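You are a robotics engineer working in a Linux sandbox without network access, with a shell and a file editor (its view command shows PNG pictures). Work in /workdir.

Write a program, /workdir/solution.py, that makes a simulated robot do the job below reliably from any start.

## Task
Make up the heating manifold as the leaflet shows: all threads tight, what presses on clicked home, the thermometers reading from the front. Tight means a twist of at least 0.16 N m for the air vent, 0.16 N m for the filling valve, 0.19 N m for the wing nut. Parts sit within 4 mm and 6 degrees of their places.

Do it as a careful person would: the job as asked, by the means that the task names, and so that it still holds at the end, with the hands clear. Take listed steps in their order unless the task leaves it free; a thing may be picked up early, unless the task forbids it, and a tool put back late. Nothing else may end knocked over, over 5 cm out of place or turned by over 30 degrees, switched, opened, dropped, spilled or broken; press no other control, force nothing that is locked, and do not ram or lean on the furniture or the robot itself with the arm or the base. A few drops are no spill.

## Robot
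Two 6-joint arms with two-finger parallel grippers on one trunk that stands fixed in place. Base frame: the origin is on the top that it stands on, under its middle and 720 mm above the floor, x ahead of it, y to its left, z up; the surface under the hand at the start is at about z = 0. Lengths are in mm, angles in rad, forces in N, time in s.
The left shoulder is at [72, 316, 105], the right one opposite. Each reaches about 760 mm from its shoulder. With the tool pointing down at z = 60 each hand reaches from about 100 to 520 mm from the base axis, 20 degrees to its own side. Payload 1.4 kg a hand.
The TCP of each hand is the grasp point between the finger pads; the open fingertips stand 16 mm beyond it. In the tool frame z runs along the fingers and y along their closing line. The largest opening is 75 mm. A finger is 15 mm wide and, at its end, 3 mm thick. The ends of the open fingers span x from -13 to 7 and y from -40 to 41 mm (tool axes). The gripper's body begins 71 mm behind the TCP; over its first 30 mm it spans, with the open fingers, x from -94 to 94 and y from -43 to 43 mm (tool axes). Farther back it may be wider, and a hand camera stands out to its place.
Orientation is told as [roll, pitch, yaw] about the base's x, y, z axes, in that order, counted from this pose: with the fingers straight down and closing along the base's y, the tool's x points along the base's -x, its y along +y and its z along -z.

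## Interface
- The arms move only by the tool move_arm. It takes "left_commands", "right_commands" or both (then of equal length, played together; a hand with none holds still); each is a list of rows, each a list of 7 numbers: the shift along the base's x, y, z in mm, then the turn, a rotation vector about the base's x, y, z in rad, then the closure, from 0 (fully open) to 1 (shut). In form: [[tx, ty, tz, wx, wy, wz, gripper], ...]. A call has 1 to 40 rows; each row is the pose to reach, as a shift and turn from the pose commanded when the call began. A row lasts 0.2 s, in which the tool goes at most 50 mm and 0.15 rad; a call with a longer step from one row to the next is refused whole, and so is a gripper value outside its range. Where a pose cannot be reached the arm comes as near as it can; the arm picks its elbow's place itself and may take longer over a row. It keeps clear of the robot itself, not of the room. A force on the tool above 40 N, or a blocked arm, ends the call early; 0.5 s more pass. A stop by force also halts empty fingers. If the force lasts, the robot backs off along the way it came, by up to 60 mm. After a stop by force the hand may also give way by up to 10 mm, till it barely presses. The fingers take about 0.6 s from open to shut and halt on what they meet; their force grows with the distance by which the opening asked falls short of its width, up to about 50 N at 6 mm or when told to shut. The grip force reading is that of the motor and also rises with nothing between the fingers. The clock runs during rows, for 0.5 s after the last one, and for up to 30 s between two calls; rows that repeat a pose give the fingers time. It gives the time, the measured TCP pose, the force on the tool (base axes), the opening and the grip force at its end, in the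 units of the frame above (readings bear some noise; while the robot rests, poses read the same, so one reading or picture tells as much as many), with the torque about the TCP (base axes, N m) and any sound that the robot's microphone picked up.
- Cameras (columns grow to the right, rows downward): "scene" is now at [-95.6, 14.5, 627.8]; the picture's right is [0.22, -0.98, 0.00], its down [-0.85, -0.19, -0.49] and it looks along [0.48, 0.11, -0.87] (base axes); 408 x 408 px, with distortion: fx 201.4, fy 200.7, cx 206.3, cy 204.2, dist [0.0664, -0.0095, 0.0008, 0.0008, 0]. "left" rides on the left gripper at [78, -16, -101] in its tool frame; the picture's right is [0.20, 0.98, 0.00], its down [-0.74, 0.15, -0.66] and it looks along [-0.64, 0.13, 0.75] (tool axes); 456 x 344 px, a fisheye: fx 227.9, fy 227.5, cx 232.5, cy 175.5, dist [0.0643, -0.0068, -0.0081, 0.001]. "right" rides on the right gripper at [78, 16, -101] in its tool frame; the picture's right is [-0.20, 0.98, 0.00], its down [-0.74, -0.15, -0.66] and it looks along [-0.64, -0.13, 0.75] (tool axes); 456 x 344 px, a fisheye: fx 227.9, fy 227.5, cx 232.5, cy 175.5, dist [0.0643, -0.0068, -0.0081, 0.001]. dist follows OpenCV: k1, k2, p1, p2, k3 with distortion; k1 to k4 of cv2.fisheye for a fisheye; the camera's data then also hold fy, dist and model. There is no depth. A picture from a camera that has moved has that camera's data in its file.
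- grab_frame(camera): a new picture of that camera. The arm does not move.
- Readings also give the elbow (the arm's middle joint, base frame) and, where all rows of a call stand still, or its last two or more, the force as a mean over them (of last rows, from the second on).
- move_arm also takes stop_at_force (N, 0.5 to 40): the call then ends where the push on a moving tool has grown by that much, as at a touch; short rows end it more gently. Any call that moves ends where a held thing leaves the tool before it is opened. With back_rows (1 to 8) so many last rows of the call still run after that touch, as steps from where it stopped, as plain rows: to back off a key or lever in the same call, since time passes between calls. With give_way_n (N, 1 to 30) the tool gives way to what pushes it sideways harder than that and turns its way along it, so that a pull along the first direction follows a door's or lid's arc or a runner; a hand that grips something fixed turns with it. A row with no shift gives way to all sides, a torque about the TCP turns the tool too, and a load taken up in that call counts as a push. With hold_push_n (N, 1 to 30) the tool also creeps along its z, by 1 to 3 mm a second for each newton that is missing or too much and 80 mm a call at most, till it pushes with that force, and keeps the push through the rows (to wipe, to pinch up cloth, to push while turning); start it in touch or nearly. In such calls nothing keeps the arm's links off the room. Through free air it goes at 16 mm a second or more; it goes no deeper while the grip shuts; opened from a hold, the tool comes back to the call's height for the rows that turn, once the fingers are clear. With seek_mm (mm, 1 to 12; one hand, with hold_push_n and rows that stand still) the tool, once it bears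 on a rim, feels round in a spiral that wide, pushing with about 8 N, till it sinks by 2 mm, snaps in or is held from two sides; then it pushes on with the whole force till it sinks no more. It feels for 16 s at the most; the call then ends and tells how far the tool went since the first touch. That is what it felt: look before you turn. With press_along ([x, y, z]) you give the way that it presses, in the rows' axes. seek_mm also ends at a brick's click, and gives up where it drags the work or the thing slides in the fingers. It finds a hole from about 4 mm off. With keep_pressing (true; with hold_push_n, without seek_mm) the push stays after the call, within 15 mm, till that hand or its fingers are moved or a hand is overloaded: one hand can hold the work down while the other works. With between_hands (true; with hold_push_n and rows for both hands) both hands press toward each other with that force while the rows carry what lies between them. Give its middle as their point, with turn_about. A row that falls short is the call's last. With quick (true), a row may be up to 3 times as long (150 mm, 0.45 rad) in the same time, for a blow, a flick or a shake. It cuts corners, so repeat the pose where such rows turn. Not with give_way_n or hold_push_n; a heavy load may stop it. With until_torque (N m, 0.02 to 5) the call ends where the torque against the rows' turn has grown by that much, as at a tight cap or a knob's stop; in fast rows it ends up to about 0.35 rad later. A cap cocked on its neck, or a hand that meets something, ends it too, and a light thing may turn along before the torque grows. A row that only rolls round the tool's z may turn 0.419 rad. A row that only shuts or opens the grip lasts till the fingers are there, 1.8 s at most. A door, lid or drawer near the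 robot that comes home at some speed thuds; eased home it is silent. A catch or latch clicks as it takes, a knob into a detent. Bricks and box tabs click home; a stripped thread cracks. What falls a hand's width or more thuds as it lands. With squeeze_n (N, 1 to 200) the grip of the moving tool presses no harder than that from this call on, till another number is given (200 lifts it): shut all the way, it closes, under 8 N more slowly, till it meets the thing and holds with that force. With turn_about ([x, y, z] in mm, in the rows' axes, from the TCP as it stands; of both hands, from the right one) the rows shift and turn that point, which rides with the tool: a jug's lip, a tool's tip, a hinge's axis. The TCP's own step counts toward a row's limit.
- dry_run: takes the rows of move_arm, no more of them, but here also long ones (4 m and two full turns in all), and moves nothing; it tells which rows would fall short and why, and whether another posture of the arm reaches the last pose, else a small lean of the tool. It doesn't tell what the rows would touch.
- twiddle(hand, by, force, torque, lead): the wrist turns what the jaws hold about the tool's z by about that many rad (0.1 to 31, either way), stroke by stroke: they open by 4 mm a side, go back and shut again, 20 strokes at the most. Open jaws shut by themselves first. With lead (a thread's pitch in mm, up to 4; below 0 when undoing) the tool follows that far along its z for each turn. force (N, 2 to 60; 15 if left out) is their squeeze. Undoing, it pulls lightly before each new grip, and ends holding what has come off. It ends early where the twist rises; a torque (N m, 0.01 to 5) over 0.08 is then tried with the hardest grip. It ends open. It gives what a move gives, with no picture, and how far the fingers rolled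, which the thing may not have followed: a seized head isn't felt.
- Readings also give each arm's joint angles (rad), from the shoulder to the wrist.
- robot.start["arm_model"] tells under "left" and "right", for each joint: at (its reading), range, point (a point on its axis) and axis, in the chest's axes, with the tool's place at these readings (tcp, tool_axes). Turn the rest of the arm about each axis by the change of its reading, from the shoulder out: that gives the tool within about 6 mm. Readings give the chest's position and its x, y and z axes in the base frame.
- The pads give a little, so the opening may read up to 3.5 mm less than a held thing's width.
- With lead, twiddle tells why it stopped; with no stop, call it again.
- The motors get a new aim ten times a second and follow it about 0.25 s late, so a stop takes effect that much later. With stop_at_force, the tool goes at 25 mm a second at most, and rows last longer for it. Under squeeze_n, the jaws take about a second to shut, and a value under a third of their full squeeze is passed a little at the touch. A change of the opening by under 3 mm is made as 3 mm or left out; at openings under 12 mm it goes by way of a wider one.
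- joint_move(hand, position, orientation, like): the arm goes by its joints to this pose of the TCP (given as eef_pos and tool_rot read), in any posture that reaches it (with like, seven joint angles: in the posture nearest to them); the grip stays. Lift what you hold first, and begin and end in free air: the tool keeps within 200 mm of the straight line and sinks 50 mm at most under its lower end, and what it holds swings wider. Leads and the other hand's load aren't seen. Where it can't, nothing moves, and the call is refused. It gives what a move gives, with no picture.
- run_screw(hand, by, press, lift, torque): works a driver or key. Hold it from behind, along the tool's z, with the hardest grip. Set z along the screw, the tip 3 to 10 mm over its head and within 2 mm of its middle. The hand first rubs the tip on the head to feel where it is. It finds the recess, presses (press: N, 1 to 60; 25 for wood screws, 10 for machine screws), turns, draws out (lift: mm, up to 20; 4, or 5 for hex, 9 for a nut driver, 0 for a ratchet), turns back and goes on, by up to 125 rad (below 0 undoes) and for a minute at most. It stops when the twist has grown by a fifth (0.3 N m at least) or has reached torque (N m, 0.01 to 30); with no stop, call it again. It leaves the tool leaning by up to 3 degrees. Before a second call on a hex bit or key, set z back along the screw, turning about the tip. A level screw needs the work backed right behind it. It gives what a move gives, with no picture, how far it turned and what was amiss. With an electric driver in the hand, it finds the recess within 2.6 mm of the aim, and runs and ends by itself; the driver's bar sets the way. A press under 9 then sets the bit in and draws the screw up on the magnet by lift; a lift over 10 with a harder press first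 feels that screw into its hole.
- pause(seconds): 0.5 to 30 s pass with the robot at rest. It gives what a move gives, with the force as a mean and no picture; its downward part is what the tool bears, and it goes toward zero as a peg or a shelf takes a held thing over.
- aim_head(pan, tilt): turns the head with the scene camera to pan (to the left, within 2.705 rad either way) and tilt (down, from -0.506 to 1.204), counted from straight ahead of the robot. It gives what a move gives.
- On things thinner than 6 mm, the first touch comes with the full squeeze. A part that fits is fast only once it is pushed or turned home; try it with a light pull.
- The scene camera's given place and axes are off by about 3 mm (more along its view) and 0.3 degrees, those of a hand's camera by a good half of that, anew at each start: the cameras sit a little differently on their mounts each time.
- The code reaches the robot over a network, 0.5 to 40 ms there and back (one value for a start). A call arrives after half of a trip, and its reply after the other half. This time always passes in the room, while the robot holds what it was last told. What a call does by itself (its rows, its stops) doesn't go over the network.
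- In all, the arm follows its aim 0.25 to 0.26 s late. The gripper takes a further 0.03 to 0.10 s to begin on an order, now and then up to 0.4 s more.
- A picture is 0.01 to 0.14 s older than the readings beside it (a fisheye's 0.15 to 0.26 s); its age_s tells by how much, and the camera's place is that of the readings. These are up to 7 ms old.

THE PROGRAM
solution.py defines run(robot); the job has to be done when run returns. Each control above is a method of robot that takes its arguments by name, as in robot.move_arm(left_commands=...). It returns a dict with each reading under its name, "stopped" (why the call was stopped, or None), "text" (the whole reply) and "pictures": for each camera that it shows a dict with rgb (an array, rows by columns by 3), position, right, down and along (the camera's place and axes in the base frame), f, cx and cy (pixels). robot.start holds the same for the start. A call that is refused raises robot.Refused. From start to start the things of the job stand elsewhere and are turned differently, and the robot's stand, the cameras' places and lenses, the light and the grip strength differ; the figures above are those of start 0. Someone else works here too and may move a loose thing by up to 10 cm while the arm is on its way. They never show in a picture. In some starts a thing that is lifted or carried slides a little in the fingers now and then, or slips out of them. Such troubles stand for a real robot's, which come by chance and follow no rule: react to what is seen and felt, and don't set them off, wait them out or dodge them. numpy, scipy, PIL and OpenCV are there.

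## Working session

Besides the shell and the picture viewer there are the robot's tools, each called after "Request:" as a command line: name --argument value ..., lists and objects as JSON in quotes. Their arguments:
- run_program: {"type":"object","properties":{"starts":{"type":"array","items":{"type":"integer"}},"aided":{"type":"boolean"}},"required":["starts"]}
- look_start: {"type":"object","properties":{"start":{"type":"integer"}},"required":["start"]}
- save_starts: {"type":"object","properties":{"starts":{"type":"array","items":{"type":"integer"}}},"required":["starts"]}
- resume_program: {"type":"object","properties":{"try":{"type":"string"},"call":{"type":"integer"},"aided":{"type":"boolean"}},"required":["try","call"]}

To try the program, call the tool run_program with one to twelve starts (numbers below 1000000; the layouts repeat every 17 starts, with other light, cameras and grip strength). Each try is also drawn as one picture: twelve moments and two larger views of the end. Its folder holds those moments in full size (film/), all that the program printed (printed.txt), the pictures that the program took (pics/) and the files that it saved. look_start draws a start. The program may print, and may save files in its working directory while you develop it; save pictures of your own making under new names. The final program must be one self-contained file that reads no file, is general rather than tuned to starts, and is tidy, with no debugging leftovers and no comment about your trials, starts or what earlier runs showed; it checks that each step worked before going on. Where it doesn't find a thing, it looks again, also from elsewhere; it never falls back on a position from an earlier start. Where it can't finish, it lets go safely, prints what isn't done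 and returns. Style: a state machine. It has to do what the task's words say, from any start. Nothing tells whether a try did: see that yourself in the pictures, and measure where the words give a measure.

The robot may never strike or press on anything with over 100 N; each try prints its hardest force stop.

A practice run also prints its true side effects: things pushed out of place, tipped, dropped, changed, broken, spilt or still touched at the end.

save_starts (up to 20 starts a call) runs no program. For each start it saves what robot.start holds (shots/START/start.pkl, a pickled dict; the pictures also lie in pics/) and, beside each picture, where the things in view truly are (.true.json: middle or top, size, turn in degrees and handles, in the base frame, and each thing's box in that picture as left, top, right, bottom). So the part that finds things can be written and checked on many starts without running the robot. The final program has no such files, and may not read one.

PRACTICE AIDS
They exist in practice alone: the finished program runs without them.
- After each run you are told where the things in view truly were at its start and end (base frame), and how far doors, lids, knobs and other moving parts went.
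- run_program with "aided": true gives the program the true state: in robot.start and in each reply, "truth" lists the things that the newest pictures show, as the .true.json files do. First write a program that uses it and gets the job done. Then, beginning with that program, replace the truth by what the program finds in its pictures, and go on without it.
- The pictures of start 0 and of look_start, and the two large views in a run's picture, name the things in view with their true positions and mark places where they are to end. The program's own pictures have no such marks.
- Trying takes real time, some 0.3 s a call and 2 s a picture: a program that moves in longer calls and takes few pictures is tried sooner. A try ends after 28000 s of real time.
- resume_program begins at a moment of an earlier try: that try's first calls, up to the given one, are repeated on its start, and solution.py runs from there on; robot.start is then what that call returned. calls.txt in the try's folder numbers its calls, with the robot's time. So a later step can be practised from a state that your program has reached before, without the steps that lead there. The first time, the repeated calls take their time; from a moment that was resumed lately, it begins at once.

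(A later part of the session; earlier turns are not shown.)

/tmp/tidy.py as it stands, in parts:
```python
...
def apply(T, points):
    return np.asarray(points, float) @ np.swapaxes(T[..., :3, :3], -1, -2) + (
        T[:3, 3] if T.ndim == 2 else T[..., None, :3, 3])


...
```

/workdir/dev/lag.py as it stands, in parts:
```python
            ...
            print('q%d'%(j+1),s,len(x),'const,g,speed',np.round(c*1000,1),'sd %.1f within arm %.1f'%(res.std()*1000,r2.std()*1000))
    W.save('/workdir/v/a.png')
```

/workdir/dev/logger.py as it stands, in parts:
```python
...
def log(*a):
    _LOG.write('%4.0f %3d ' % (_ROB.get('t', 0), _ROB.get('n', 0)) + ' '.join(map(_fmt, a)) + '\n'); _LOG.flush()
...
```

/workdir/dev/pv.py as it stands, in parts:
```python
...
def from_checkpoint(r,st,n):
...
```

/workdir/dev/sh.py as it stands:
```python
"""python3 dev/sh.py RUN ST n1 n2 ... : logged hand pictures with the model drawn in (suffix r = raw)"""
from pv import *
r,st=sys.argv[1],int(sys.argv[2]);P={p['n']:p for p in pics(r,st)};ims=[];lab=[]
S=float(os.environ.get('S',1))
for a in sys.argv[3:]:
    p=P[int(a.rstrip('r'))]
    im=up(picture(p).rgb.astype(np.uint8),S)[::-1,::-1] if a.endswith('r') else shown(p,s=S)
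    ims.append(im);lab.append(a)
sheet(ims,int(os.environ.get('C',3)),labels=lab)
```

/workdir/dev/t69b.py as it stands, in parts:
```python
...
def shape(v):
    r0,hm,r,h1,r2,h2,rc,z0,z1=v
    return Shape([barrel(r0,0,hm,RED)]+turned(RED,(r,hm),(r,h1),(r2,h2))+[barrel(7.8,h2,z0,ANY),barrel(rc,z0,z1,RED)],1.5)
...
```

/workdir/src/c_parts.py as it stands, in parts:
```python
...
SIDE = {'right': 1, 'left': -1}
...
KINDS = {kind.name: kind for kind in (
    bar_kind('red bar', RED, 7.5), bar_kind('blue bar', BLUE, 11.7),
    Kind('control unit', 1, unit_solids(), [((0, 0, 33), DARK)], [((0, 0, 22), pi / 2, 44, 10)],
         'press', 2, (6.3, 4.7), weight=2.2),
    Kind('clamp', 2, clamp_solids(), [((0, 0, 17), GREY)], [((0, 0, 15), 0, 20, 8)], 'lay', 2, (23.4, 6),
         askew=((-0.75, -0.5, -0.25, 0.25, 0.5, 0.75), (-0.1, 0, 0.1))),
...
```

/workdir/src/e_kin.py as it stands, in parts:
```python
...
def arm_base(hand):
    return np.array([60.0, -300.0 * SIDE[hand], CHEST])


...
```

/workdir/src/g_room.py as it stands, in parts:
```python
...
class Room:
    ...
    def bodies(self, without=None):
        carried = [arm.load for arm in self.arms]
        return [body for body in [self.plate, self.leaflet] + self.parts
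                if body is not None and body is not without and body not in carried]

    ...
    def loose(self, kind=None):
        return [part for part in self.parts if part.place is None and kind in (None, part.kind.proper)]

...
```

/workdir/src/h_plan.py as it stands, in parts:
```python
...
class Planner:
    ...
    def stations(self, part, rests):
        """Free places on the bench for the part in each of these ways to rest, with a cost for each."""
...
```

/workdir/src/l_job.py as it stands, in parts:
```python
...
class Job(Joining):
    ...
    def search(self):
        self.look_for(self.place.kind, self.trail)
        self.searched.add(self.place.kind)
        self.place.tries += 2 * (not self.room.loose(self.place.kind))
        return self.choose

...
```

```bash
cd /workdir; cat src/i_bench.py | sed -n 1,110p; cat src/f_arm.py
```

```text
# ------------------------------------------------------------------------------------ looking about

BARS, CONVINCING = ('red bar', 'blue bar'), 0.45


class Bench:
    """Getting to know the bench: where the plate, the leaflet and the parts are, and how the arms' readings err."""

    def __init__(self, robot):
        self.robot = robot
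        self.arms = [Arm(robot, hand) for hand in SIDE]
        self.room = Room(self.arms)
        self.planner, self.calibration = Planner(self.room), Calibration(self.arms)
        self.plate = Shape(plate_solids(), 4)
        self.sample, self.calibrated, self.surveyed = {}, False, False
        self.trail, self.sought = -500 * EX, (None, PARKED)

    def travel(self, arm, goal, opening=None, beyond=()):
        """Takes the arm to a posture by a clear path."""
        for other in self.arms:
            if other is not arm and np.abs(other.q - PARKED).max() > 0.2:
                self.park(other)
        self.come_free(arm)
        width = max(arm.opening if opening is None else opening, arm.width * bool(arm.load))
        path = self.planner.route(arm, goal, width, beyond)
        if path is None:
            raise NoWay(f'the {arm.hand} arm has no clear way')
        arm.follow(path, opening, halt=2)
        arm.anchor()

    def come_free(self, arm):
        """Lifts the hand out from between things."""
        if arm.adrift:
            arm.anchor()
        for _ in range(2):
            if self.room.clearance(arm, arm.q[None], arm.width, load=load_points(arm))[0] < 2 and arm.tool()[2, 3] < 200:
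                arm.rise(22)

    def hover(self, arm, T, height, opening=None):
        """Takes the tool to this height over T; a place that can't be come at is barred from further plans."""
        _, q = self.sought = arm, arm.joints(T)
        try:
            self.travel(arm, arm.raised(q, [height])[0], opening, [q])
        except Trouble:
            self.planner.barred.append(self.sought)
            raise

    def park(self, arm):
        self.come_free(arm)
        path = self.planner.route(arm, PARKED, arm.width)
        arm.follow(path or self.way_up(arm) + [PARKED], rest=0, halt=2)

    @staticmethod
    def way_up(arm):
        """A way straight up and back from wherever the arm is, to above everything."""
        path = list(column(arm, arm.tool(), [40, 90]))
        return path + [np.r_[path[-1][0], PARKED[1:5], path[-1][5]]]

    def clear_the_view(self):
        for arm in self.arms:
            arm.anchor()
            arm.follow(self.way_up(arm) + [PARKED], OPEN, rest=0)

    def head_sweep(self, pan, bodies):
        self.robot.aim_head(pan=pan, tilt=1.0)
        self.robot.pause(seconds=0.5)
        return Sweep(Picture(self.robot.grab_frame(camera='scene')['pictures']['scene']), bodies)

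    def find_fixture(self, sweep, shape, key, colour, spread, spans, support=0.7):
        camera, yaws = inverse(sweep.picture.pose), np.arange(-0.4, 0.41, 0.05)
        guesses = sweep.guesses(shape.skin(600), np.eye(4), key, colour, yaws, self.room.on_bench, 8, 4, 30)
        fits = [fit_edges(sweep.picture, shape, camera @ T, information(spread, camera[:3, :3]), spans=spans) for T in guesses]
        fit = max(fits, key=lambda fit: fit.support * fit.count, default=None)
        if fit is None or fit.support < support:
            return None
        T = sweep.picture.pose @ fit.pose
        return Body(shape, shift(*T[:2, 3]) @ spin(EZ, heading(T[:3, 0])))

    def find_fixtures(self):
        """Finds the plate, the leaflet and the bars with the head's camera."""
        room = self.room
        for pan in (0.0, 0.5, -0.5, 0.25, -0.25):
            sweep = self.head_sweep(pan, room.bodies())
            room.plate = room.plate or self.find_fixture(sweep, self.plate, (-BAR_X, 60, PLATE_TOP), BLUE,
                                                         [15, 15, 2, 0.005, 0.005, 0.1], (5, 3, 2, 1.5))
            room.leaflet = room.leaflet or self.find_fixture(sweep, LEAFLET, (10, 0, 17), WHITE,
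                                                             [25, 25, 2, 0.005, 0.02, 0.1], (10, 7, 5, 3, 2))
            if room.plate and room.leaflet:
                sweep.hide(in_camera(sweep.picture, room.bodies()))
                for kind in self.missing(BARS, 0.2):
                    room.add(sweep.parts(kind, room.on_bench, room.bodies(), 2)[:1])
                if not self.missing(BARS, 0.2):
                    return
        if not (room.plate and room.leaflet):
            raise Trouble('the plate or the leaflet is not to be seen')

    def missing(self, names=KINDS, merit=0.35):
        return [KINDS[name] for name in names
                if sum(part.kind.proper.name == name and part.merit > merit for part in self.room.parts) < KINDS[name].count]

    def tour(self, arm, postures):
        """Pictures from these postures, taken in a short round; those that can't be reached are left out."""
        postures = list(postures)
        while postures:
            k = int(np.argmin([(np.abs(q - arm.q) * (2.5, 2, 2, 1, 1, 1)).max() for q in postures]))
            try:
                self.travel(arm, postures.pop(k), OPEN)
            except Trouble:


# ---------------------------------------------------------------------------------------------- an arm

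STIFFNESS = np.array([80e3, 80e3, 80e3, 10e3, 10e3, 10e3])
FLEX = np.array([1.0, 1.2, 2.5, 5.0, 5.0, 5.0]) * 1e-6
FRICTION = np.array([0.005, 0.008, 0.019, 0.0215, 0.0185, 0.0145])
SCATTER = np.array([0.0013, 0.008, 0.008, 0.003, 0.0022, 0.0025])
PLAY = np.array([0.0025, 0.0015, 0.001, 0.001, 0.001, 0.0015])
SCRUB_PUSH = 4.5
USUAL_ERROR = np.r_[np.zeros(6), 0, 0, -4, 0, -0.018, 0, 0.005, 0.008, 0.008]
ERROR_SPREAD = np.r_[0.012, 0.015, 0.02, 0.05, 0.035, 0.05, 10, 10, 4, 0.01, 0.008, 0.012, 0.004, 0.008, 0.006]


class Trouble(Exception):
    """A step didn't go as planned; the state machine decides how to go on."""


class NoWay(Trouble):
    """A place can't be come at; the arm is still in free air."""


class Slipped(Trouble):
    """The load has left the fingers."""


class Barred(Trouble):
    """The robot's own guard, or something in the way of the arm itself, has kept it from going on."""


class Unseen(Trouble):
    """The manifold is not where it was thought to be."""


def say(*words):
    print(*words, flush=True)


def reported_pose(reply, hand):
    roll, pitch, yaw = reply[hand + '_tool_rot']
    return pose(reply[hand + '_eef_pos'], rotation(yaw * EZ) @ rotation(pitch * EY) @ rotation(roll * EX) @ TOOL_DOWN)


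def roll_pitch_yaw(T):
    R = T[:3, :3] @ TOOL_DOWN
    return [math.atan2(R[2, 1], R[2, 2]), -math.asin(R[2, 0]), math.atan2(R[1, 0], R[0, 0])]


class Arm:
    """One arm: its readings, the error of those readings, and moves that allow for the joints' friction.

    Joint angles are as the motors read them; tool poses are true ones. error holds the joints' offsets, the shift
    and turn of the trunk, and the sag of three joints.
    """

    def __init__(self, robot, hand):
        self.robot, self.hand = robot, hand
        self.error, self.sense = USUAL_ERROR.copy(), np.zeros(6)
        self.mount = self.told_mount = inverse(reported_pose(robot.start, hand)) @ Picture(robot.start['pictures'][hand]).pose
        self.q = self.aim = backward(hand, reported_pose(robot.start, hand))
        self.opening, self.adrift = OPEN, True
        self.load, self.held, self.firm, self.heard = None, None, True, ''
        self.note(robot.start)

    def note(self, reply, aims=()):
        """Takes in the readings after a call that led through these aims."""
        q = refined(self.hand, np.delete(reply[self.hand + '_joint angles'], 2), reported_pose(reply, self.hand), 0.0004)
        middle, band = self.aim_for(q, 0) - q, self.friction(q)
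        for aim in aims:
            step = np.clip(self.q, aim - middle - band, aim - middle + band) - self.q
            self.sense, self.q = np.clip(self.sense + step / PLAY, -1, 1), self.q + step
        if not len(aims):
            self.sense = np.clip(self.sense + (q - self.q) / PLAY, -1, 1)
        self.q, self.reply = q, reply
        self.width, self.twist = reply[self.hand + '_width'], reply[self.hand + '_moment'][2]
        self.push = reply.get(self.hand + '_mean force', reply[self.hand + '_force'])[2]
        self.heard += str(reply.get('heard') or '')

    @staticmethod
    def deviation(q, error):
        fore, pitch = np.sin(q[..., 1] + q[..., 2] - CRANK), np.sin(q[..., 1:4].sum(-1))
        sag = np.zeros_like(q)
        sag[..., 1:4] = error[12:] * np.stack([np.sin(q[..., 1]) + 0.6 * fore, fore + 0.33 * pitch, pitch], -1)
        return error[:6] + sag

    def slackened(self):
        """The joint angles less the play that the last movement has left and the flex under the load."""
        return self.q - PLAY * self.sense - FLEX * self.bearing(self.q)

    def tool(self, q=None, error=None, links=False):
        q, error = self.slackened() if q is None else q, self.error if error is None else error
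        T, centres = forward(self.hand, q + self.deviation(q, error), True)
        trunk = self.trunk(error)
        return (trunk @ T, apply(trunk, centres)) if links else trunk @ T

    @staticmethod
    def trunk(error):
        return nudged(shift(z=CHEST), error[6:12]) @ shift(z=-CHEST)

    def joints(self, T):
        q = backward(self.hand, inverse(self.trunk(self.error)) @ T)
        return q - self.deviation(q, self.error)

    def near_joints(self, T):
        """Joint angles that put the TCP at T, with the tool leaning outward where the wrist can't bend far enough."""
        T = np.array(T)
        for _ in range(5):
            q = self.joints(T)
            excess = np.clip(np.maximum(q[..., 3] - HIGHEST[3] + 0.07, 0.2 * (LOWEST[2] + 0.07 - q[..., 2])), 0, 0.3)
            turn = SIDE[self.hand] * q[..., 0]
            axis = np.cross(np.stack([np.sin(turn), -np.cos(turn), 0 * turn], -1)[..., None, :], -np.eye(3))
            lean = 0.6 * excess[..., None, None]
            T[..., :3, :3] = (np.eye(3) + np.sin(lean) * axis + (1 - np.cos(lean)) * axis @ axis) @ T[..., :3, :3]
        return self.joints(T)

    def rows(self, aims, opening, step=44.0):
        """Rows for move_arm that lead from the present aim through these aims, and the aim of each row."""
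        dense = [self.aim]
        for goal in aims:
            for count in itertools.count(1):
                piece = np.linspace(dense[-1], goal, count + 1)
                T = forward(self.hand, piece)
                if (np.linalg.norm(np.diff(T[:, :3, 3], axis=0), axis=1).max() < step
                        and np.linalg.norm(np.diff(T[:, :3, :3], axis=0), axis=(1, 2)).max() < step / 230):
                    break
            dense += list(piece[1:])
        T = forward(self.hand, np.array(dense))
        steps = np.array([difference(A, T[0]) for A in T])
        for before, step in zip(steps, steps[1:]):
            if length(step[3:] - before[3:]) > pi:
                step[3:] -= 2 * pi * unit(step[3:])
        return [[*map(float, step), 1 - opening / OPEN] for step in steps[1:]], dense[1:]

    def send(self, aims, opening=None, rest=0, step=44.0, **options):
        """Leads the motors' aim through the given joint angles, then lets rest rows pass."""
        self.opening = self.opening if opening is None else float(np.clip(opening, 0, OPEN))
        aims = [np.clip(q, LOWEST + 0.004, HIGHEST - 0.004) for q in aims]
        aims += aims[-1:] * rest
        while aims:
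            rows, aims = self.rows(aims, self.opening, step)
            count = next((k for k, row in enumerate(rows) if k == 40 or length(row[3:6]) > 2.9), len(rows))
            self.note(self.robot.move_arm(**{self.hand + '_commands': rows[:count]}, **options), aims[:count])
            if self.reply['stopped'] or 'short' in self.reply['text']:
                self.aim, self.adrift = self.q, True
                why = self.reply['stopped'] or 'it fell short'
                barred = any(word in self.reply['text'] for word in ('short', 'body', 'forearm'))
                sort = Slipped if 'left the tool' in why else Barred if barred else Trouble
                raise sort(f'the {self.hand} arm was stopped ({why})')
            self.aim, aims = aims[count - 1], aims[count:]

    def would_pass(self, path):
        """Whether the robot's own guard lets the arm follow this path."""
        rows = self.rows(path, self.opening, 70.0)[0]
        rows = rows[::-1][::math.ceil(len(rows) / 40)][::-1]
        try:
            return 'short' not in self.robot.dry_run(**{self.hand + '_commands': rows})['text']
        except self.robot.Refused:
            return False

    def would_reach(self, q, opening):
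        """Whether the robot's own guard allows this posture at all."""
        row = [*map(float, difference(forward(self.hand, q), forward(self.hand, self.aim))), 1 - opening / OPEN]
        try:
            return 'no clear posture' not in self.robot.dry_run(**{self.hand + '_commands': [row]})['text']
        except self.robot.Refused:
            return True

    def anchor(self):
        """Sets the motors' aim outright: move_arm only shifts it, and after a stop or a long way it is uncertain."""
        aim = np.clip(self.aim_for(self.q, 0) if self.adrift else self.aim, LOWEST + 0.01, HIGHEST - 0.01)
        T, self.adrift = forward(self.hand, aim), False
        try:
            self.note(self.robot.joint_move(hand=self.hand, position=T[:3, 3].tolist(), orientation=roll_pitch_yaw(T),
                                            like=np.insert(aim, 2, 0).tolist()))
            self.aim = aim
        except self.robot.Refused as refusal:
            say('trouble:', refusal)

    def back_off(self, height, opening):
        """After a stop: eases off, sets the fingers and goes straight up."""
        self.anchor()
        self.grip(opening)
        self.rise(height)

    def torques(self, q, force, point, torque=(0, 0, 0)):
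        """The joints' torques (N mm) with which the tool exerts a force at this point of its own, and a torque."""
        lever = forward(self.hand, q)[:3, :3] @ point
        return jacobian(self.hand, q).T @ np.r_[force, np.cross(lever, force) + torque]

    def lead(self, q, force, point, torque=(0, 0, 0)):
        """How far the aim must run ahead of q for the tool to exert them without moving."""
        return self.torques(q, force, point, torque) * (1 / STIFFNESS + FLEX)

    def bearing(self, q):
        """The joints' torques that carry the load."""
        if self.load is None:
            return np.zeros(6)
        return self.torques(q, self.load.kind.weight * EZ, apply(self.held, self.load.kind.middle))

    def friction(self, q):
        """How far each joint lags behind its aim; at the shoulder this grows with the weight that it bears."""
        weight = abs(sin(q[1]) + 0.6 * sin(q[1] + q[2] - CRANK) + 0.2 * sin(q[1:4].sum()))
        return FRICTION + np.eye(6)[1] * 0.016 * weight

    def aim_for(self, q, way):
        """The aim that brings the joints to q when they move this way (-1, 0 or 1 each)."""
        band = self.friction(q)
        return q + self.bearing(q) / STIFFNESS + way * band - 0.2 * (band - FRICTION)

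    def follow(self, path, opening=None, rest=3, step=44.0, exact=False, halt=0):
        """Moves along a path of postures, each joint's aim running ahead by its lag.

        exact takes that lag up before each leg, and halt is the number of rows for which it waits at each corner.
        """
        aims, last, way = [], self.q, np.zeros(6)
        for q in path:
            q = q + FLEX * self.bearing(q)
            before, way = way, np.where(np.abs(q - last) > 0.004, np.sign(q - last), 0)
            aims += aims[-1:] * halt + [self.aim_for(last, 0.8 * way)] * int(exact and (way != before).any())
            aims.append(self.aim_for(q, way))
            last = q
        self.send(aims, opening, rest, step)

    def jog(self, steps, extra=0.0):
        """A small move of some joints, while the others stay at rest in the middle of their friction."""
        start, way = self.q, np.sign(steps)
        count = int(np.abs(steps).max() / 0.012) + 2
        self.send([self.aim_for(start + t * steps, way * min(1.0, 0.75 + t)) + t * way * extra
                   for t in np.linspace(0, 1, count)], rest=3)

    def raised(self, q, heights):
        """The postures with the TCP at these heights above that of q; far out, only shoulder and wrist move."""
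        start, postures = forward(self.hand, q)[:3, 3], np.tile(q, (len(heights), 1))
        outward = (start - arm_base(self.hand)) * (1, 1, 0)
        if length(outward) < 190:
            return backward(self.hand, np.array([shift(z=h) @ forward(self.hand, q) for h in heights]))
        outward = unit(outward)
        for _ in range(4):
            T, centres = forward(self.hand, postures, True)
            miss = start + np.outer(heights, EZ) - T[:, :3, 3]
            shoulder, knuckle = (T[:, :3, 3] - centres[:, k] for k in (0, 2))
            postures[:, 1] -= miss[:, 2] / np.maximum(shoulder @ outward, 90)
            miss = start - forward(self.hand, postures)[:, :3, 3]
            postures[:, 3] -= miss @ outward / np.maximum(-knuckle[:, 2], 150)
            postures[:, 3] = np.minimum(postures[:, 3], max(q[3], HIGHEST[3] - 0.04))
        return postures

    def correction(self, goal, point, slack):
        """Joint steps that bring the tool to goal, and the miss that remains if only the shoulder moves.

        point is the tool's point that matters most, slack what may be missed there (3 shifts, 3 turns). The shoulder
        is always free, as it makes the last way down; other joints move only where that is worth their scatter.
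        """
        lowered, offset = self.slackened(), shift(*point)
        for _ in range(3):
            lowered[1] += (goal @ offset - self.tool(lowered) @ offset)[2, 3] / self.sink(lowered, point)
        T = self.tool(lowered)
        J = self.rates(lowered, point)
        miss = difference(goal @ offset, T @ offset)
        A, b, best = J / slack[:, None], miss / slack, (np.inf, None)
        for mask in itertools.product((0, 1), (1,), (0, 1), (0, 1), (0, 1), (0, 1)):
            steps = np.linalg.solve((A.T @ A) * np.outer(mask, mask) + np.eye(6) * 50, (A.T @ b) * mask)
            noise = (np.delete(A, 2, 0) * SCATTER * mask)[:, [0, 2, 3, 4, 5]]
            cost = length(b - A @ steps) ** 2 + (noise ** 2).sum() + 0.15 * sum(mask)
            best = min(best, (cost, steps), key=lambda pair: pair[0])
        return best[1] + lowered - self.slackened(), miss

    def rates(self, q, point):
        """The shift of a point of the tool and the tool's turn for a unit step of each joint."""
        J = jacobian(self.hand, q)
        J[:3] += np.cross(J[3:].T, forward(self.hand, q)[:3, :3] @ point).T
        return J

    def sink(self, q, point):
        """How far a point of the tool moves up for a unit step of the shoulder."""
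        T, centres = forward(self.hand, q, True)
        return -max(float((apply(T, point) - centres[0]) @ unit(centres[0] - arm_base(self.hand))), 60.0)

    def approach(self, goal, point, slack, above, opening=None):
        """From over goal, comes straight down till the tool is this far above it."""
        q, height = self.slackened() + self.correction(goal, point, slack)[0], (self.tool() - goal)[2, 3]
        self.follow(self.raised(q, np.linspace(height, above, int(abs(height - above) / 15) + 2)), opening, step=14.0, exact=True)

    def rise(self, height, opening=None):
        heights = np.linspace(0, height, int(height / 12) + 2)[1:]
        self.follow(self.raised(self.slackened(), heights), opening, step=16.0, exact=True)

    def steer(self, goal, point, slack, tries=6):
        """Trims the posture until lowering the shoulder alone leads to goal. Gives the miss that remains."""
        extra = np.zeros(6)
        for _ in range(tries):
            steps, miss = self.correction(goal, point, slack)
            steps[1], start = 0, self.q
            if not steps.any() or length(miss / slack) < 1:
                return miss
            below = (goal - self.tool(self.slackened() + steps))[2] @ (*point, 1)
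            steps[1] = (below > -1) * (below + 3) / self.sink(self.q, point)
            self.jog(steps + PLAY * (np.sign(steps) - self.sense) * (steps != 0), extra)
            stuck = (steps != 0) & ((self.q - start) * np.sign(steps) < 0.4 * np.abs(steps))
            extra = np.where(stuck, extra + 0.18 * FRICTION, extra / 2)
        return self.correction(goal, point, slack)[1]

    def lower(self, height, point, within=1.5):
        """Lowers a point of the tool to this height with the shoulder alone; gives how far above it stays."""
        for attempt in range(3):
            above = apply(self.tool(), point)[2] - height
            if above < within or attempt == 2:
                return above
            self.jog(np.eye(6)[1] * above / -self.sink(self.q, point), 0.005 * attempt)

    def scrub(self, point, radius, turn, first):
        """Rubs the load to and fro on the rim that it rests on, with the wrist; says whether it has sunk in.

        The strokes form a star of this radius that begins at the heading first; turn is a wiggle about the upright.
        """
        centre, drag, top = self.q, 1.2, None
        J = self.rates(centre, point)
        wrist = np.vstack([np.zeros((3, 3)), np.linalg.pinv(J[[0, 1, 5], 3:] * [[1], [1], [100]], 0.02) * (1, 1, 100)])
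        for k in range(11):
            reach = (radius + 0.45 * drag + 0.5) * (k > 0)
            azimuth = first + (k - 1) * 0.8 * pi + (k > 5) * 0.2 * pi
            start, goal = self.q, centre + wrist @ (reach * cos(azimuth), reach * sin(azimuth), turn * (k % 3 - 1))
            goal[:3] = start[:3]
            stroke, way = (J[:3] @ (goal - start)) * (1, 1, 0), np.tanh((goal - start) / 0.003) + np.eye(6)[1]
            force = drag * unit(stroke) * (k > 0) - SCRUB_PUSH * EZ
            lead = self.torques(start, force, point) / STIFFNESS
            self.send([self.aim_for(start + t * (goal - start), way) + lead for t in (0.25, 0.5, 0.75, 1)], rest=1)
            height, short = apply(self.tool(), point)[2], (J[:3] @ (goal - self.q)) @ unit(stroke)
            log('     scrub', k, 'at', (J[:3] @ (self.q - centre)), 'short', short, 'drag', drag, 'F', self.push)
            top = height if top is None else top
            if height < top - 3:
                break
            drag = float(np.clip(drag + 0.17 * short * (k > 0), 0.3, 7))
        self.send([self.aim_for(np.r_[self.q[:3], centre[3:]], np.eye(6)[1])], rest=2)
        return height < top - 3

    def bear_down(self, point, most):
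        """Pushes the load straight down, harder and harder till it is heard to snap home, and eases off again."""
        q = self.q
        for force in np.arange(8, most + 4, 3):
            self.send([self.aim_for(q, 0) + self.lead(q, -force * EZ, point)], rest=3)
            log('     press', force, 'F', self.push, 'z', apply(self.tool(), point)[2], self.heard)
            if self.snapped() or self.push > most:
                break
        q = self.q - FLEX * self.torques(self.q, -force * EZ, point)
        self.send([self.aim_for(q, 0) + self.lead(q, -f * EZ, point) for f in np.linspace(force, 0, 5)], rest=2)

    def snapped(self):
        return 'snap' in self.heard or 'click' in self.heard

    def grip(self, opening):
        self.send([self.aim_for(self.q, 0)], opening, rest=3)

    def look(self):
        """A picture from the hand's camera, with the camera's true pose and the hand's own shape."""
        picture = Picture(self.robot.grab_frame(camera=self.hand)['pictures'][self.hand])
        self.q = refined(self.hand, self.q, picture.pose @ inverse(self.told_mount), 0.001)
        picture.arm, picture.q, picture.opening = self, self.slackened(), self.width
        picture.update()
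        return picture

    def find_mount(self, pictures):
        """Measures where the camera really sits on the hand, from how it sees the fingers."""
        steps = []
        for picture in pictures:
            shape, T = picture.hand[0]
            fit = fit_edges(picture, shape, T, information([2.5] * 3 + [0.003] * 3), ground=ANY, spans=(12, 8, 5, 3, 2))
            if fit.support > 0.7:
                steps.append(difference(inverse(fit.pose), self.mount))
        if steps:
            self.mount = nudged(self.mount, np.median(steps, 0))


class Calibration:
    """Fits the errors of both arms' readings to what their cameras have seen.

    sightings are (picture, Fit) of the plate. landmarks are parts at rest, each with the height of its middle and a
    list of (picture, ray); the rays must meet at that height. The arms share all errors but the joints' offsets.
    """

    def __init__(self, arms):
        self.arms, self.sightings, self.landmarks = arms, [], []
        self.usual, self.spread = (np.r_[v[:6], v] for v in (USUAL_ERROR, ERROR_SPREAD))
        self.errors = self.usual.copy()

    def share(self, arm, errors):
        first = 6 * self.arms.index(arm)
        return np.r_[errors[first:first + 6], errors[12:]]

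    def solve(self, plate):
        steps = self.spread * 1e-3
        for _ in range(3):
            @functools.lru_cache(None)
            def cameras(view):
                return np.array([view.arm.tool(view.q, self.share(view.arm, self.errors + step))
                                 for step in (0, *np.diag(steps))]) @ view.arm.mount

            terms = []
            for view, fit in self.sightings:
                seen = inverse(cameras(view)) @ plate
                J = np.array([difference(T, seen[0]) for T in seen[1:]]).T / steps
                spread = 4 * fit.cov + J[:, :12] @ J[:, :12].T * 0.0015 ** 2 + np.diag([0.2] * 3 + [6e-6] * 3)
                terms.append((J, difference(fit.pose, seen[0]), np.linalg.inv(spread)))
            for height, views in self.landmarks:
                T = np.array([cameras(view) for view, _ in views])
                rays = np.einsum('neij,nj->nei', T[..., :3, :3], np.array([ray for _, ray in views]))
                p = (T[..., :3, 3] + rays * (height - T[..., 2:3, 3]) / rays[..., 2:])[..., :2]
                for spot in p - p.mean(0):
                    terms.append(((spot[1:] - spot[0]).T / steps, -spot[0], np.eye(2) / 1.3 ** 2))
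            matrix = np.diag(1 / self.spread ** 2)
            vector = matrix @ (self.usual - self.errors)
            for J, miss, weight in terms:
                weight = weight / max(1.0, math.sqrt(miss @ weight @ miss / len(miss)) / 2)
                matrix, vector = matrix + J.T @ weight @ J, vector + J.T @ weight @ miss
            self.errors = self.errors + np.linalg.solve(matrix, vector)
        for arm in self.arms:
            arm.error = self.share(arm, self.errors)
```

```bash
cd /workdir; sed -n 200,330p src/g_room.py; sed -n 110,250p src/i_bench.py
```

```text
    x, y = r * np.cos(a), r * np.sin(a)
    p = apply(inverse(picture.pose) @ T, np.stack([x, y, 0 * x + DIAL_TOP], -1))
    seen = first_hit(picture.hand, unit(p.reshape(-1, 3)))[0].reshape(r.shape) > np.linalg.norm(p, axis=-1)
    uv = picture.pixels(p)
    light = picture.colour_at(uv).min(-1)
    ink = np.clip(1 - light / np.median(light, 1, keepdims=True), 0, 0.5) * seen
    ticks = (r > 12.5) * (np.abs(wrap(a)) < 2.3) * np.exp(-(r * wrap(a, pi / 6)) ** 2)
    text = np.exp(-((x + 9) / 3.3) ** 4 - (y / 4.8) ** 4)
    needle = (r < 10.5) * np.exp(-(r * wrap(a - 1.49)) ** 2)
    marks = (2 * ticks + 0.5 * text + needle) * np.sqrt(r)
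    marks, ink = (v - v.mean(1, keepdims=True) for v in (marks, ink * np.sqrt(r)))
    match = np.fft.irfft((np.fft.rfft(ink) * np.fft.rfft(marks).conj()).sum(0)) / (length(ink) * length(marks) + 1e-9)
    return T @ spin(EZ, np.radians(np.argmax(match))), float(match.max()) * (picture.inside(uv).mean() > 0.97)


class Room:
    """The plate, the leaflet, the parts and the two arms, and how much room they leave.

    phantoms are parts that were thought to be seen but were not there on a closer look.
    """

    def __init__(self, arms):
        self.arms, self.parts, self.phantoms = arms, [], []
        self.plate = self.leaflet = None

    def bodies(self, without=None):
        carried = [arm.load for arm in self.arms]
        return [body for body in [self.plate, self.leaflet] + self.parts
                if body is not None and body is not without and body not in carried]

    def gap(self, points, without=None, reach=45.0, bench=True):
        """Distance of points from the bench and what stands on it."""
        gap = np.minimum(points[:, 2], reach) if bench else np.full(len(points), reach)
        for body in self.bodies(without):
            radius = length(body.shape.high - body.shape.low) / 2 + reach
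            centre = apply(body.pose, (body.shape.high + body.shape.low) / 2)
            near = np.nonzero(((points - centre) ** 2).sum(1) < radius ** 2)[0]
            if len(near):
                gap[near] = np.minimum(gap[near], body.shape.distance(apply(inverse(body.pose), points[near]), reach))
        return gap

    def robot_gap(self, arm, points, centres):
        """Distance of points (n, m, 3) from the head's post, the arm's own base and upper arm, and the other arm."""
        shoulder, elbow = centres[:, None, 0], centres[:, None, 1]
        limbs = [(*HEAD_POST, 48), (shoulder, elbow, 32), (shoulder, shoulder + EZ, 54)]
        for other in self.arms:
            limbs.append((arm_base(other.hand) * (1, 1, 0), arm_base(other.hand) * (1, 1, 0.75), 60 if other is arm else 50))
            if other is not arm:
                T, chain = other.tool(PARKED, links=True)
                chain = [*chain[:4], T[:3, 3]]
                limbs += [(a, b, r) for a, b, r in zip(chain, chain[1:], (70, 55, 45, 125))]
        return np.min([segment_distance(points, a, b) - r for a, b, r in limbs], 0)

    def clearance(self, arm, q, opening, without=None, load=None, tips=0.0, most=19.0):
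        """For each posture in q, the least gap between the arm, with its load (points, tool axes), and all else.

        tips is allowed in addition between the fingers and the bench top; gaps over most are not told apart.
        """
        if not len(q):
            return np.zeros(0)
        T, centres = arm.tool(q, links=True)
        balls = hand_balls(arm.hand, round(opening))
        if load is not None:
            balls = np.vstack([balls, np.c_[load, np.zeros(len(load))]])
        points, radius = apply(T, balls[:, :3]), balls[:, 3]
        own = (self.robot_gap(arm, points, centres) - radius).min(1)
        if self.plate is not None:
            studs = apply(inverse(T) @ self.plate.pose, STUD_TIPS).reshape(-1, 3)
            gap = hand_shape(round(opening)).distance(studs, 65.0) - 4 - 5 * ramp(-studs[:, 2], 25, 45)
            own = np.minimum(own, gap.reshape(len(q), -1).min(1))
        t = np.array([0.3, 0.6, 1.0])[:, None]
        links = np.concatenate([centres[:, 1:2] + t * (centres[:, 2:3] - centres[:, 1:2]), centres[:, 3:]], 1)
        own = np.minimum(own, (segment_distance(links, *HEAD_POST) - (85, 85, 85, 85, 95)).min(1))
        points, radius = np.concatenate([points, links], 1), np.r_[radius, 36, 36, 36, 36, 32]
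        gap = self.gap(points.reshape(-1, 3), without, most + 36).reshape(len(q), -1)
        gap = np.where((gap == points[..., 2]) & (radius == 0), gap + tips, gap)
        return np.minimum(own, (gap - radius).min(1))

    def on_bench(self, p):
        """Which points lie where a loose part could be, within the arms' reach and before the leaflet."""
        flat = p[:, :2]
        reach = np.min([np.linalg.norm(flat - arm_base(hand)[:2], axis=1) for hand in SIDE], 0)
        ok = (reach < 730) & (reach > 60) & (flat[:, 0] > 40) & (np.abs(flat[:, 1]) < 720)
        if self.leaflet is not None:
            local = apply(inverse(self.leaflet.pose), p)
            ok &= (local[:, 0] < 0) | (np.abs(local[:, 1]) > 211)
        return ok & (np.linalg.norm(flat, axis=1) > 60)

    def from_bars(self, p):
        """How far points lie outside the patch of bench that the two bars cover in the end."""
        local = apply(inverse(self.plate.pose), p)[..., :2] - (0, 9)
        return np.linalg.norm(np.maximum(np.abs(local) - (76, 191), 0), axis=-1)

    def floor(self, p):
        return PLATE_TOP * (self.plate.shape.distance(apply(inverse(self.plate.pose), p * (1, 1, 0))[None])[0] < 0.5)

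    def afloat(self, part):
        """How far a part seems to float over, or sink into, what it rests on."""
        return abs(part.middle[2] - apply(part.rest, part.kind.middle)[2] - self.floor(part.middle))

    def loose(self, kind=None):
        return [part for part in self.parts if part.place is None and kind in (None, part.kind.proper)]

    def mounted(self):
        return [part for part in self.bodies() if part.place is not None]

    def doubted(self, part):
        return any(other.kind is part.kind and length(other.middle - part.middle) < 30 for other in self.phantoms)

    def add(self, found):
        """Takes in newly seen parts; of two that claim the same room, the more convincing one stays.

        Little credit goes to what may be a piece of an arm's foot, or of a steel tool at the back of the bench.
        """
        for part in found:
            at_foot = part.kind.weight < 1 and min(length((part.middle - arm_base(hand))[:2]) for hand in SIDE) < 98
            part.merit *= 0.4 if at_foot or self.doubted(part) else 1
            part.merit *= 1 if part.kind.round else 1 - 0.7 * ramp(part.middle[0], 698, 715)
            rivals = [other for other in self.parts if other.overlaps(part) or part.overlaps(other)]
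            twin = next((other for other in rivals if other.kind is part.kind and other.rest is part.rest), part)
            part.views = twin.views
            if part.merit > 0.6 and part.kind.size.max() < 120 and all(view is not part.picture for view, _ in part.views):
                part.views.append((part.picture, apply(part.fit.pose, part.kind.middle)))
            if all(other.place is None and other.merit < part.merit for other in rivals):
                self.parts = [other for other in self.parts if other not in rivals] + [part]

    def keep_best(self):
        """Forgets unconvincing parts of each kind of which too many were seen."""
        ranked = sorted(self.parts, key=lambda part: (part.place is None, -part.merit))
        self.parts = [part for kind in KINDS.values() for rank, part in enumerate(p for p in ranked if p.kind in kind.forms)
                      if rank < kind.count or part.merit > 0.4]
            except Trouble:
                continue
            yield arm.look()

    def free_views(self, arm, postures):
        return self.room.clearance(arm, postures, OPEN) > 18

    def calibrate(self, arm):
        """Looks at the plate from several sides and fits the error of the arm's readings to what is seen."""
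        room, pictures, found = self.room, [], 0
        self.sample[arm] = arm.look()
        points = apply(room.plate.pose, [(x, y, PLATE_TOP) for x in (-70, 0, 70) for y in (-110, 0, 110)])
        postures, sight = self.planner.viewpoints(arm, self.sample[arm], points)
        postures = postures[np.argsort(-sight.sum(1))[:160]]
        weights = np.array([2, 2, 2, 1, 1, 0.7])
        for picture in self.tour(arm, spread_out(postures[self.free_views(arm, postures)] * weights, 7) / weights):
            pictures.append(picture)
            found += self.sight_plate(picture, wide=found < 3)
        if found < 3:
            raise Trouble(f'the {arm.hand} camera does not make out the plate')
        arm.find_mount(pictures)
        self.recalibrate()
        return pictures

    def sight_plate(self, picture, wide):
        """Adds a sighting of the plate to the calibration; wide allows for a camera pose that is still rough."""
        room = self.room
        picture.update()
        T = inverse(picture.pose) @ room.plate.pose
        starts = [spin(axis, 0.06) @ T for axis in (EX, -EX, EY, -EY)] * wide + [T]
        others = picture.hand + in_camera(picture, room.bodies(room.plate)) * (not wide)
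        fits = [fit_edges(picture, self.plate, S, information([20] * 3 + [0.1] * 3), others, anchor=T,
                          spans=(20, 14, 10, 6, 4, 2.5, 2)) for S in starts]
        fit = max(fits, key=lambda fit: fit.count)
        if fit.support < 0.7 or fit.count < 120:
            return False
        self.calibration.sightings.append((picture, fit))
        self.recalibrate()
        return True

    def recalibrate(self):
        """Refits the arms' errors to all that they have seen before the work began, and moves the parts to suit."""
        if not self.calibrated:
            self.calibration.landmarks = [(apply(part.rest, part.kind.middle)[2], part.views)
                                          for part in self.room.parts if len(part.views) > 1]
            self.calibration.solve(self.room.plate.pose)
        for part in self.room.parts:
            if part.picture is not None and part.picture.arm is not None:
                part.picture.update()
                part.pose = part.picture.pose @ part.fit.pose
                part.pose = part.settled(part.picture.pose[:3, 3], self.room.floor(part.middle))

    def cells(self, on_plate=False):
        """A grid of points over the part of the bench on which loose parts may lie, or over the plate."""
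        p = np.array([(x, y, 15.0) for x in range(90, 760, 40) for y in range(-700, 701, 40)])
        near = self.room.plate.shape.distance(apply(inverse(self.room.plate.pose), p)) < 12
        return p[self.room.on_bench(p) & (near == on_plate)]

    def scan(self, arm, points, most=9):
        """Pictures of those of the points that are on the arm's side, from as few postures as will do."""
        points = points[points[:, 1] * SIDE[arm.hand] < 30]
        if not len(points):
            return
        postures, sight = self.planner.viewpoints(arm, self.sample[arm], points)
        sight *= self.planner.random.uniform(0.8, 1, (len(sight), 1))
        chosen, seen = [], np.zeros(len(points))
        while len(chosen) < most:
            gain = np.maximum(sight - seen, 0).sum(1)
            k = int(np.argmax(gain))
            if gain[k] < max(0.3, 0.012 * len(points)):
                break
            if self.free_views(arm, postures[k:k + 1])[0]:
                chosen.append(postures[k])
                seen = np.maximum(seen, np.minimum(1.4 * sight[k], 1))
            sight[k] = 0
        yield from self.tour(arm, chosen)

    def take_in(self, picture, kinds, on_plate=False):
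        """Adds the parts of these kinds that the picture shows to what is known.

        Once the arms are calibrated, only what no convincing part accounts for is searched. A part that is lost after the
        survey may have fallen over, and what is seen near its trail gets the benefit of the doubt.
        """
        picture.update()
        room, eye = self.room, picture.pose[:3, 3]
        fixed = [body for body in room.bodies() if not any(body.kind in kind.forms for kind in kinds) or body.place is not None
                 or self.calibrated and body.merit > CONVINCING]
        sweep = Sweep(picture, [body for body in fixed if not (on_plate and body is room.plate)])
        for kind in kinds:
            found = [part for form in (kind.forms if self.surveyed else [kind])
                     for part in sweep.parts(form, lambda p: room.on_bench(p) & (np.linalg.norm(p - eye, axis=1) < 450), fixed,
                                             kind.count + 1 + 4 * self.calibrated, PLATE_TOP * on_plate)]
            for part in found:
                if self.surveyed and len(kind.forms) > 1:
                    part.upset = True
                    part.merit *= (1 if part.kind is kind else 0.85) / (1 + (room.afloat(part) / 9) ** 2)
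                part.merit += 0.2 * ramp(-length((part.middle - self.trail)[:2]), -150, -60) * (part.merit < CONVINCING)
            room.add(found)
            sure = [part for part in found if part.merit > CONVINCING and part in room.parts]
            fixed = fixed + sure
            sweep.hide(in_camera(picture, sure))
        self.recalibrate()

    def take_stock(self):
        """Finds everything on the bench, and looks again for what is missing."""
        kinds, pictures = list(KINDS.values()), []
        self.clear_the_view()
        self.find_fixtures()
        for arm in self.arms:
            for picture in itertools.chain(self.calibrate(arm), self.scan(arm, self.cells())):
                self.take_in(picture, kinds)
                pictures.append(picture)
        self.calibrated = True
        for picture in pictures:
            self.take_in(picture, self.missing(merit=0.62))
        for arm in 2 * self.arms[::-1]:
            self.room.keep_best()
            log('missing', [kind.name for kind in self.missing()])
            self.seek(arm, self.cells(), self.missing(), lambda: not self.missing())
        self.room.keep_best()
        self.surveyed = True

    def seek(self, arm, points, kinds, enough, on_plate=False):
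        """Looks over these points for parts of these kinds, till enough are found."""
        for picture in () if enough() else self.scan(arm, points):
            self.take_in(picture, kinds, on_plate)
            if enough():
                return

    def look_for(self, kind, near):
        """Seeks a loose part: first round the point near, then all over the bench, and last on the plate."""
        def found():
            return any(part.merit > 0.33 for part in self.room.loose(kind))

        cells = self.cells()
        arms = sorted(self.arms, key=lambda arm: length(arm_base(arm.hand) - near))
        for points, on_plate in ((cells[np.linalg.norm(cells - near, axis=1) < 170], False), (cells, False),
                                 (self.cells(True), True)):
            for arm in arms:
                self.seek(arm, points, [kind], found, on_plate)
        self.room.keep_best()
```

```bash
cd /workdir/dev; cat > top.py <<'EOF'
from pv import *
def top(b,marks=(),name='/workdir/v/a.png'):
    im=np.full((760,1400,3),255,np.uint8)
    px=lambda p:(int(700-p[1]),int(740-p[0]))
    for body in b.room.bodies():
        c=apply(body.pose,body.shape.corners)
        h=cv2.convexHull(np.array([px(p) for p in c]));cv2.polylines(im,[h],True,(0,0,0),1)
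        if body.kind: cv2.putText(im,body.kind.name.split()[-1][:5],px(body.middle),0,0.4,(200,0,0),1)
    for h in SIDE: cv2.circle(im,px(arm_base(h)),105,(128,128,128),1);cv2.circle(im,px(arm_base(h)),440,(200,200,200),1)
    for kind,T,col in marks:
        c=apply(T,kind.shape.corners);h=cv2.convexHull(np.array([px(p) for p in c]));cv2.polylines(im,[h],True,col,1)
    cv2.imwrite(name,im)
EOF
cat > t141.py <<'EOF'
from top import *
b=from_checkpoint(22,73,213)
part=b.room.loose(KINDS['control unit'])[0]
S,c=b.planner.stations(part,part.kind.rests)
print(len(S[0]))
top(b,[(part.kind,T,(0,160,0)) for T in S[0]])
EOF
python3 t141.py; python3 t101.py 22 73 213 'control unit'
```

```text
33
[('red bar', array([184., 451.,  26.]), np.float64(0.51)), ('blue bar', array([181., -22.,  26.]), np.float64(0.59)), ('control unit', array([595., 456.,  16.]), np.float64(0.87)), ('clamp', array([ 446., -118.,    9.]), np.float64(0.97)), ('clamp', array([ 603., -210.,    9.]), np.float64(0.95)), ('actuator', array([ 305., -125.,   21.]), np.float64(0.98)), ('actuator', array([ 365., -315.,   20.]), np.float64(0.92)), ('actuator', array([ 471., -365.,   20.]), np.float64(0.91)), ('actuator', array([ 469., -263.,   20.]), np.float64(0.9)), ('red thermometer', array([304., 498.,  14.]), np.float64(0.95)), ('blue thermometer', array([416., 428.,  14.]), np.float64(0.85)), ('air vent', array([619., 588.,  17.]), np.float64(0.71)), ('filling valve', array([480., 532.,  15.]), np.float64(0.88)), ('flow meter', array([226., 174.,  27.]), np.float64(1.0)), ('flow meter', array([357., 441.,  28.]), np.float64(0.97)), ('flow meter', array([275., 339.,  28.]), np.float64(1.0)), ('flow meter', array([398., 538.,  13.]), np.float64(0.95)), ('wing nut', array([241.,  86.,  11.]), np.float64(0.99)),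 ('wing nut', array([ 290., -247.,    9.]), np.float64(0.66))]
control unit [595. 456.  16.] yaw 0.23 lean 0.00 cost 27.34 iters 29 0s 27.341412
    left 0 [595. 456.   0.] yaw 0.23 lean 0.00 fam 129 w 54 L tilt 0.56 c 6.49 
    left 1 [ 355. -225.    0.] yaw 0.00 lean 0.00 fam 129 w 54 L tilt 0.56 c 7.64 toll 8.82
    left 1 [ 355. -225.    0.] yaw 0.00 lean 0.00 fam 7 w 44  tilt 0.65 c 1.01 toll 8.82
    left -1 [511. 151.   4.] yaw -0.00 lean 0.00 fam 7 w 44  tilt 0.65 c 3.39 
```

View /workdir/v/a.png

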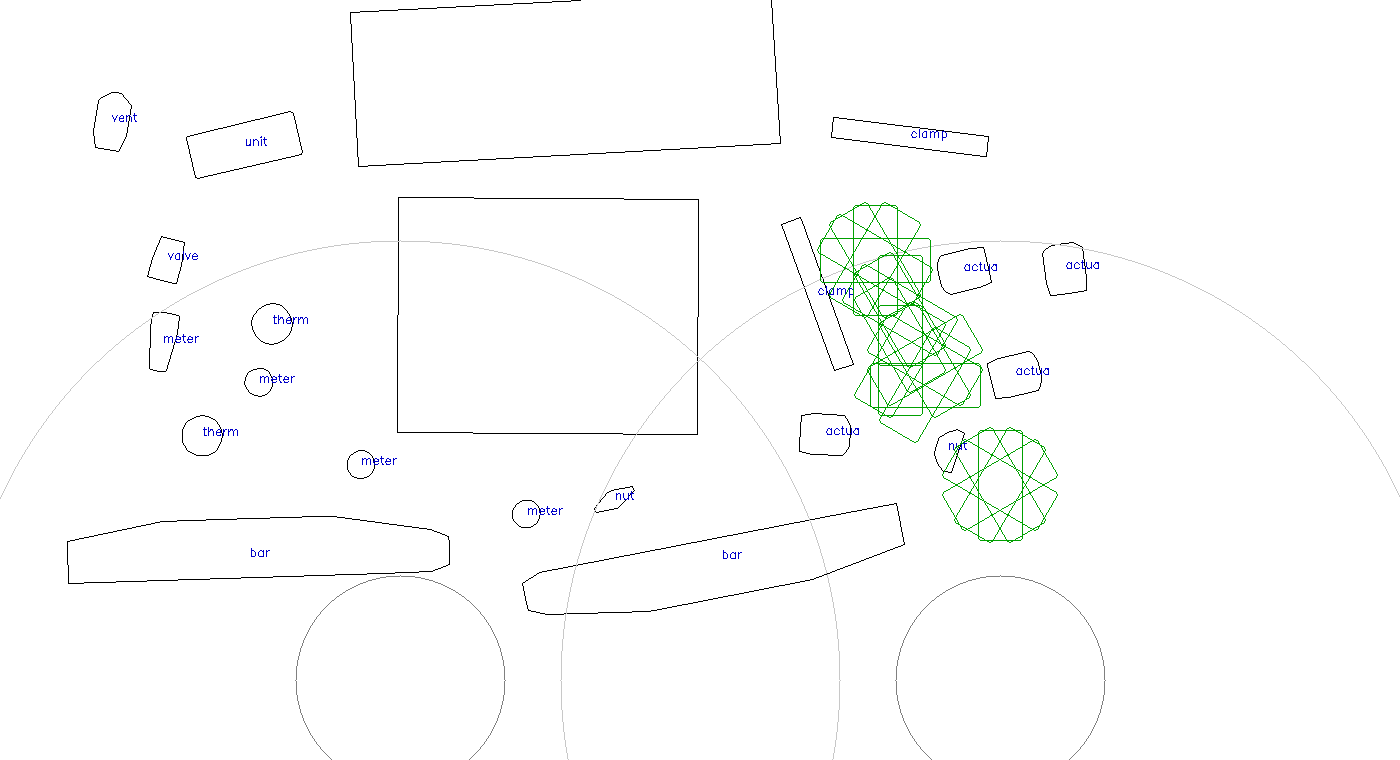

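```bash
cd /workdir/dev; cat > t142.py <<'EOF'
from pv import *
import glob,re
ims=[]
for f in sorted(glob.glob('/workdir/runs/0[12]*_start*/log.txt')):
    r,st=map(int,re.findall(r'(\d+)_start(\d+)',f)[0])
    if r<17: continue
    for l in open(f):
        if ' grip ' in l and 'loose True' in l and re.search('control unit|clamp| bar',l): print(r,st,l.strip()[:150])
EOF
python3 t142.py; S=1 python3 sh.py 22 73 223
```

```text
17 0 555 327   grip red bar above 7.64 off [0.0 3.1 7.1|0.024 -0.012 -0.000] width 39.2 of 50 loose True
17 1 557 321   grip blue bar above -2.52 off [-0.5 -1.0 -3.4|0.076 0.022 -0.020] width 40 of 40 loose True
17 2 610 355   grip blue bar above 0.378 off [-0.4 -1.2 0.6|0.001 0.021 -0.017] width 37.7 of 50 loose True
19 35 603 368   grip blue bar above 1.33 off [0.9 0.2 1.1|0.032 -0.001 -0.004] width 39 of 44 loose True F 8.13
19 38 415 215   grip control unit above -2.47 off [0.8 -1.2 -2.5|-0.016 -0.004 0.003] width 45.2 of 48 loose True F -1.8
19 39 427 246   grip control unit above -0.028 off [1.8 -2.6 0.8|-0.009 -0.011 -0.005] width 45.5 of 54 loose True F 1.83
19 39 754 469   grip clamp above -0.951 off [-1.1 0.8 -0.7|0.007 0.003 0.002] width 0 of 22 loose True F -0.33
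19 46 767 476   grip clamp above 2.4 off [1.2 0.6 2.7|0.017 -0.013 0.001] width 5.8 of 22 loose True F 0.26
19 48 630 384   grip clamp above 3.46 off [-2.2 -1.9 2.3|0.004 0.008 0.008] width 5.8 of 22 loose True F -0.2
20 52 570 336   grip blue bar above 0.372 off [0.1 1.4 0.8|0.029 0.012 0.005] width 39.3 of 44 loose True F 7.18
20 56 522 322   grip control unit above 1.03 off [-0.6 1.1 1.4|0.021 -0.008 0.015] width 45.2 of 52 loose True F 2.29
20 56 738 471   grip clamp above -1.39 off [-4.0 -2.5 0.8|0.028 -0.019 -0.018] width 19.1 of 26 loose True F 0.05
20 63 676 404   grip clamp above -4.35 off [-3.6 1.4 -2.7|0.019 0.019 -0.004] width 19.2 of 50 loose True F 0.15
20 65 670 385   grip clamp above 0.544 off [-0.5 -0.1 1.2|0.001 0.017 -0.005] width 19.2 of 38 loose True F 0.09
21 56 522 367   grip clamp on its back above -2.05 off [1.6 2.1 -1.8|-0.000 0.001 -0.008] width 0 of 22 loose True F -0.62
21 56 546 389   grip clamp on its back above 0.493 off [-0.8 -0.0 0.5|-0.006 0.003 -0.015] width 0 of 22 loose True F 0.23
21 56 570 411   grip clamp on its back above -2.17 off [-0.1 1.4 -2.3|-0.003 0.002 0.012] width 0 of 22 loose True F -0.03
21 56 600 438   grip clamp on its back above 0.867 off [-1.9 -0.3 1.0|0.002 0.011 -0.013] width 0 of 22 loose True F 0.19
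22 69 579 344   grip blue bar above 1.25 off [0.8 0.9 1.4|0.029 -0.001 0.007] width 39.1 of 44 loose True F 7.74
22 72 405 223   grip control unit above 0.218 off [-1.5 1.6 0.5|0.016 0.010 -0.013] width 45.9 of 48 loose True F 0.67
22 73 405 221   grip control unit above 0.638 off [-0.3 0.2 1.0|-0.002 -0.009 0.011] width 43.5 of 54 loose True F 0.21
22 77 804 466   grip red bar above 0.889 off [-2.1 0.3 0.7|-0.001 0.002 -0.007] width 38.3 of 44 loose True F 8.04
22 77 853 497   grip red bar above 1.34 off [-0.5 1.1 1.2|0.020 0.016 -0.004] width 37.4 of 40 loose True F 1.86
22 82 886 584   grip clamp above 1.34 off [0.3 0.1 1.5|0.008 0.016 -0.001] width 19.2 of 38 loose True F 0.68
```

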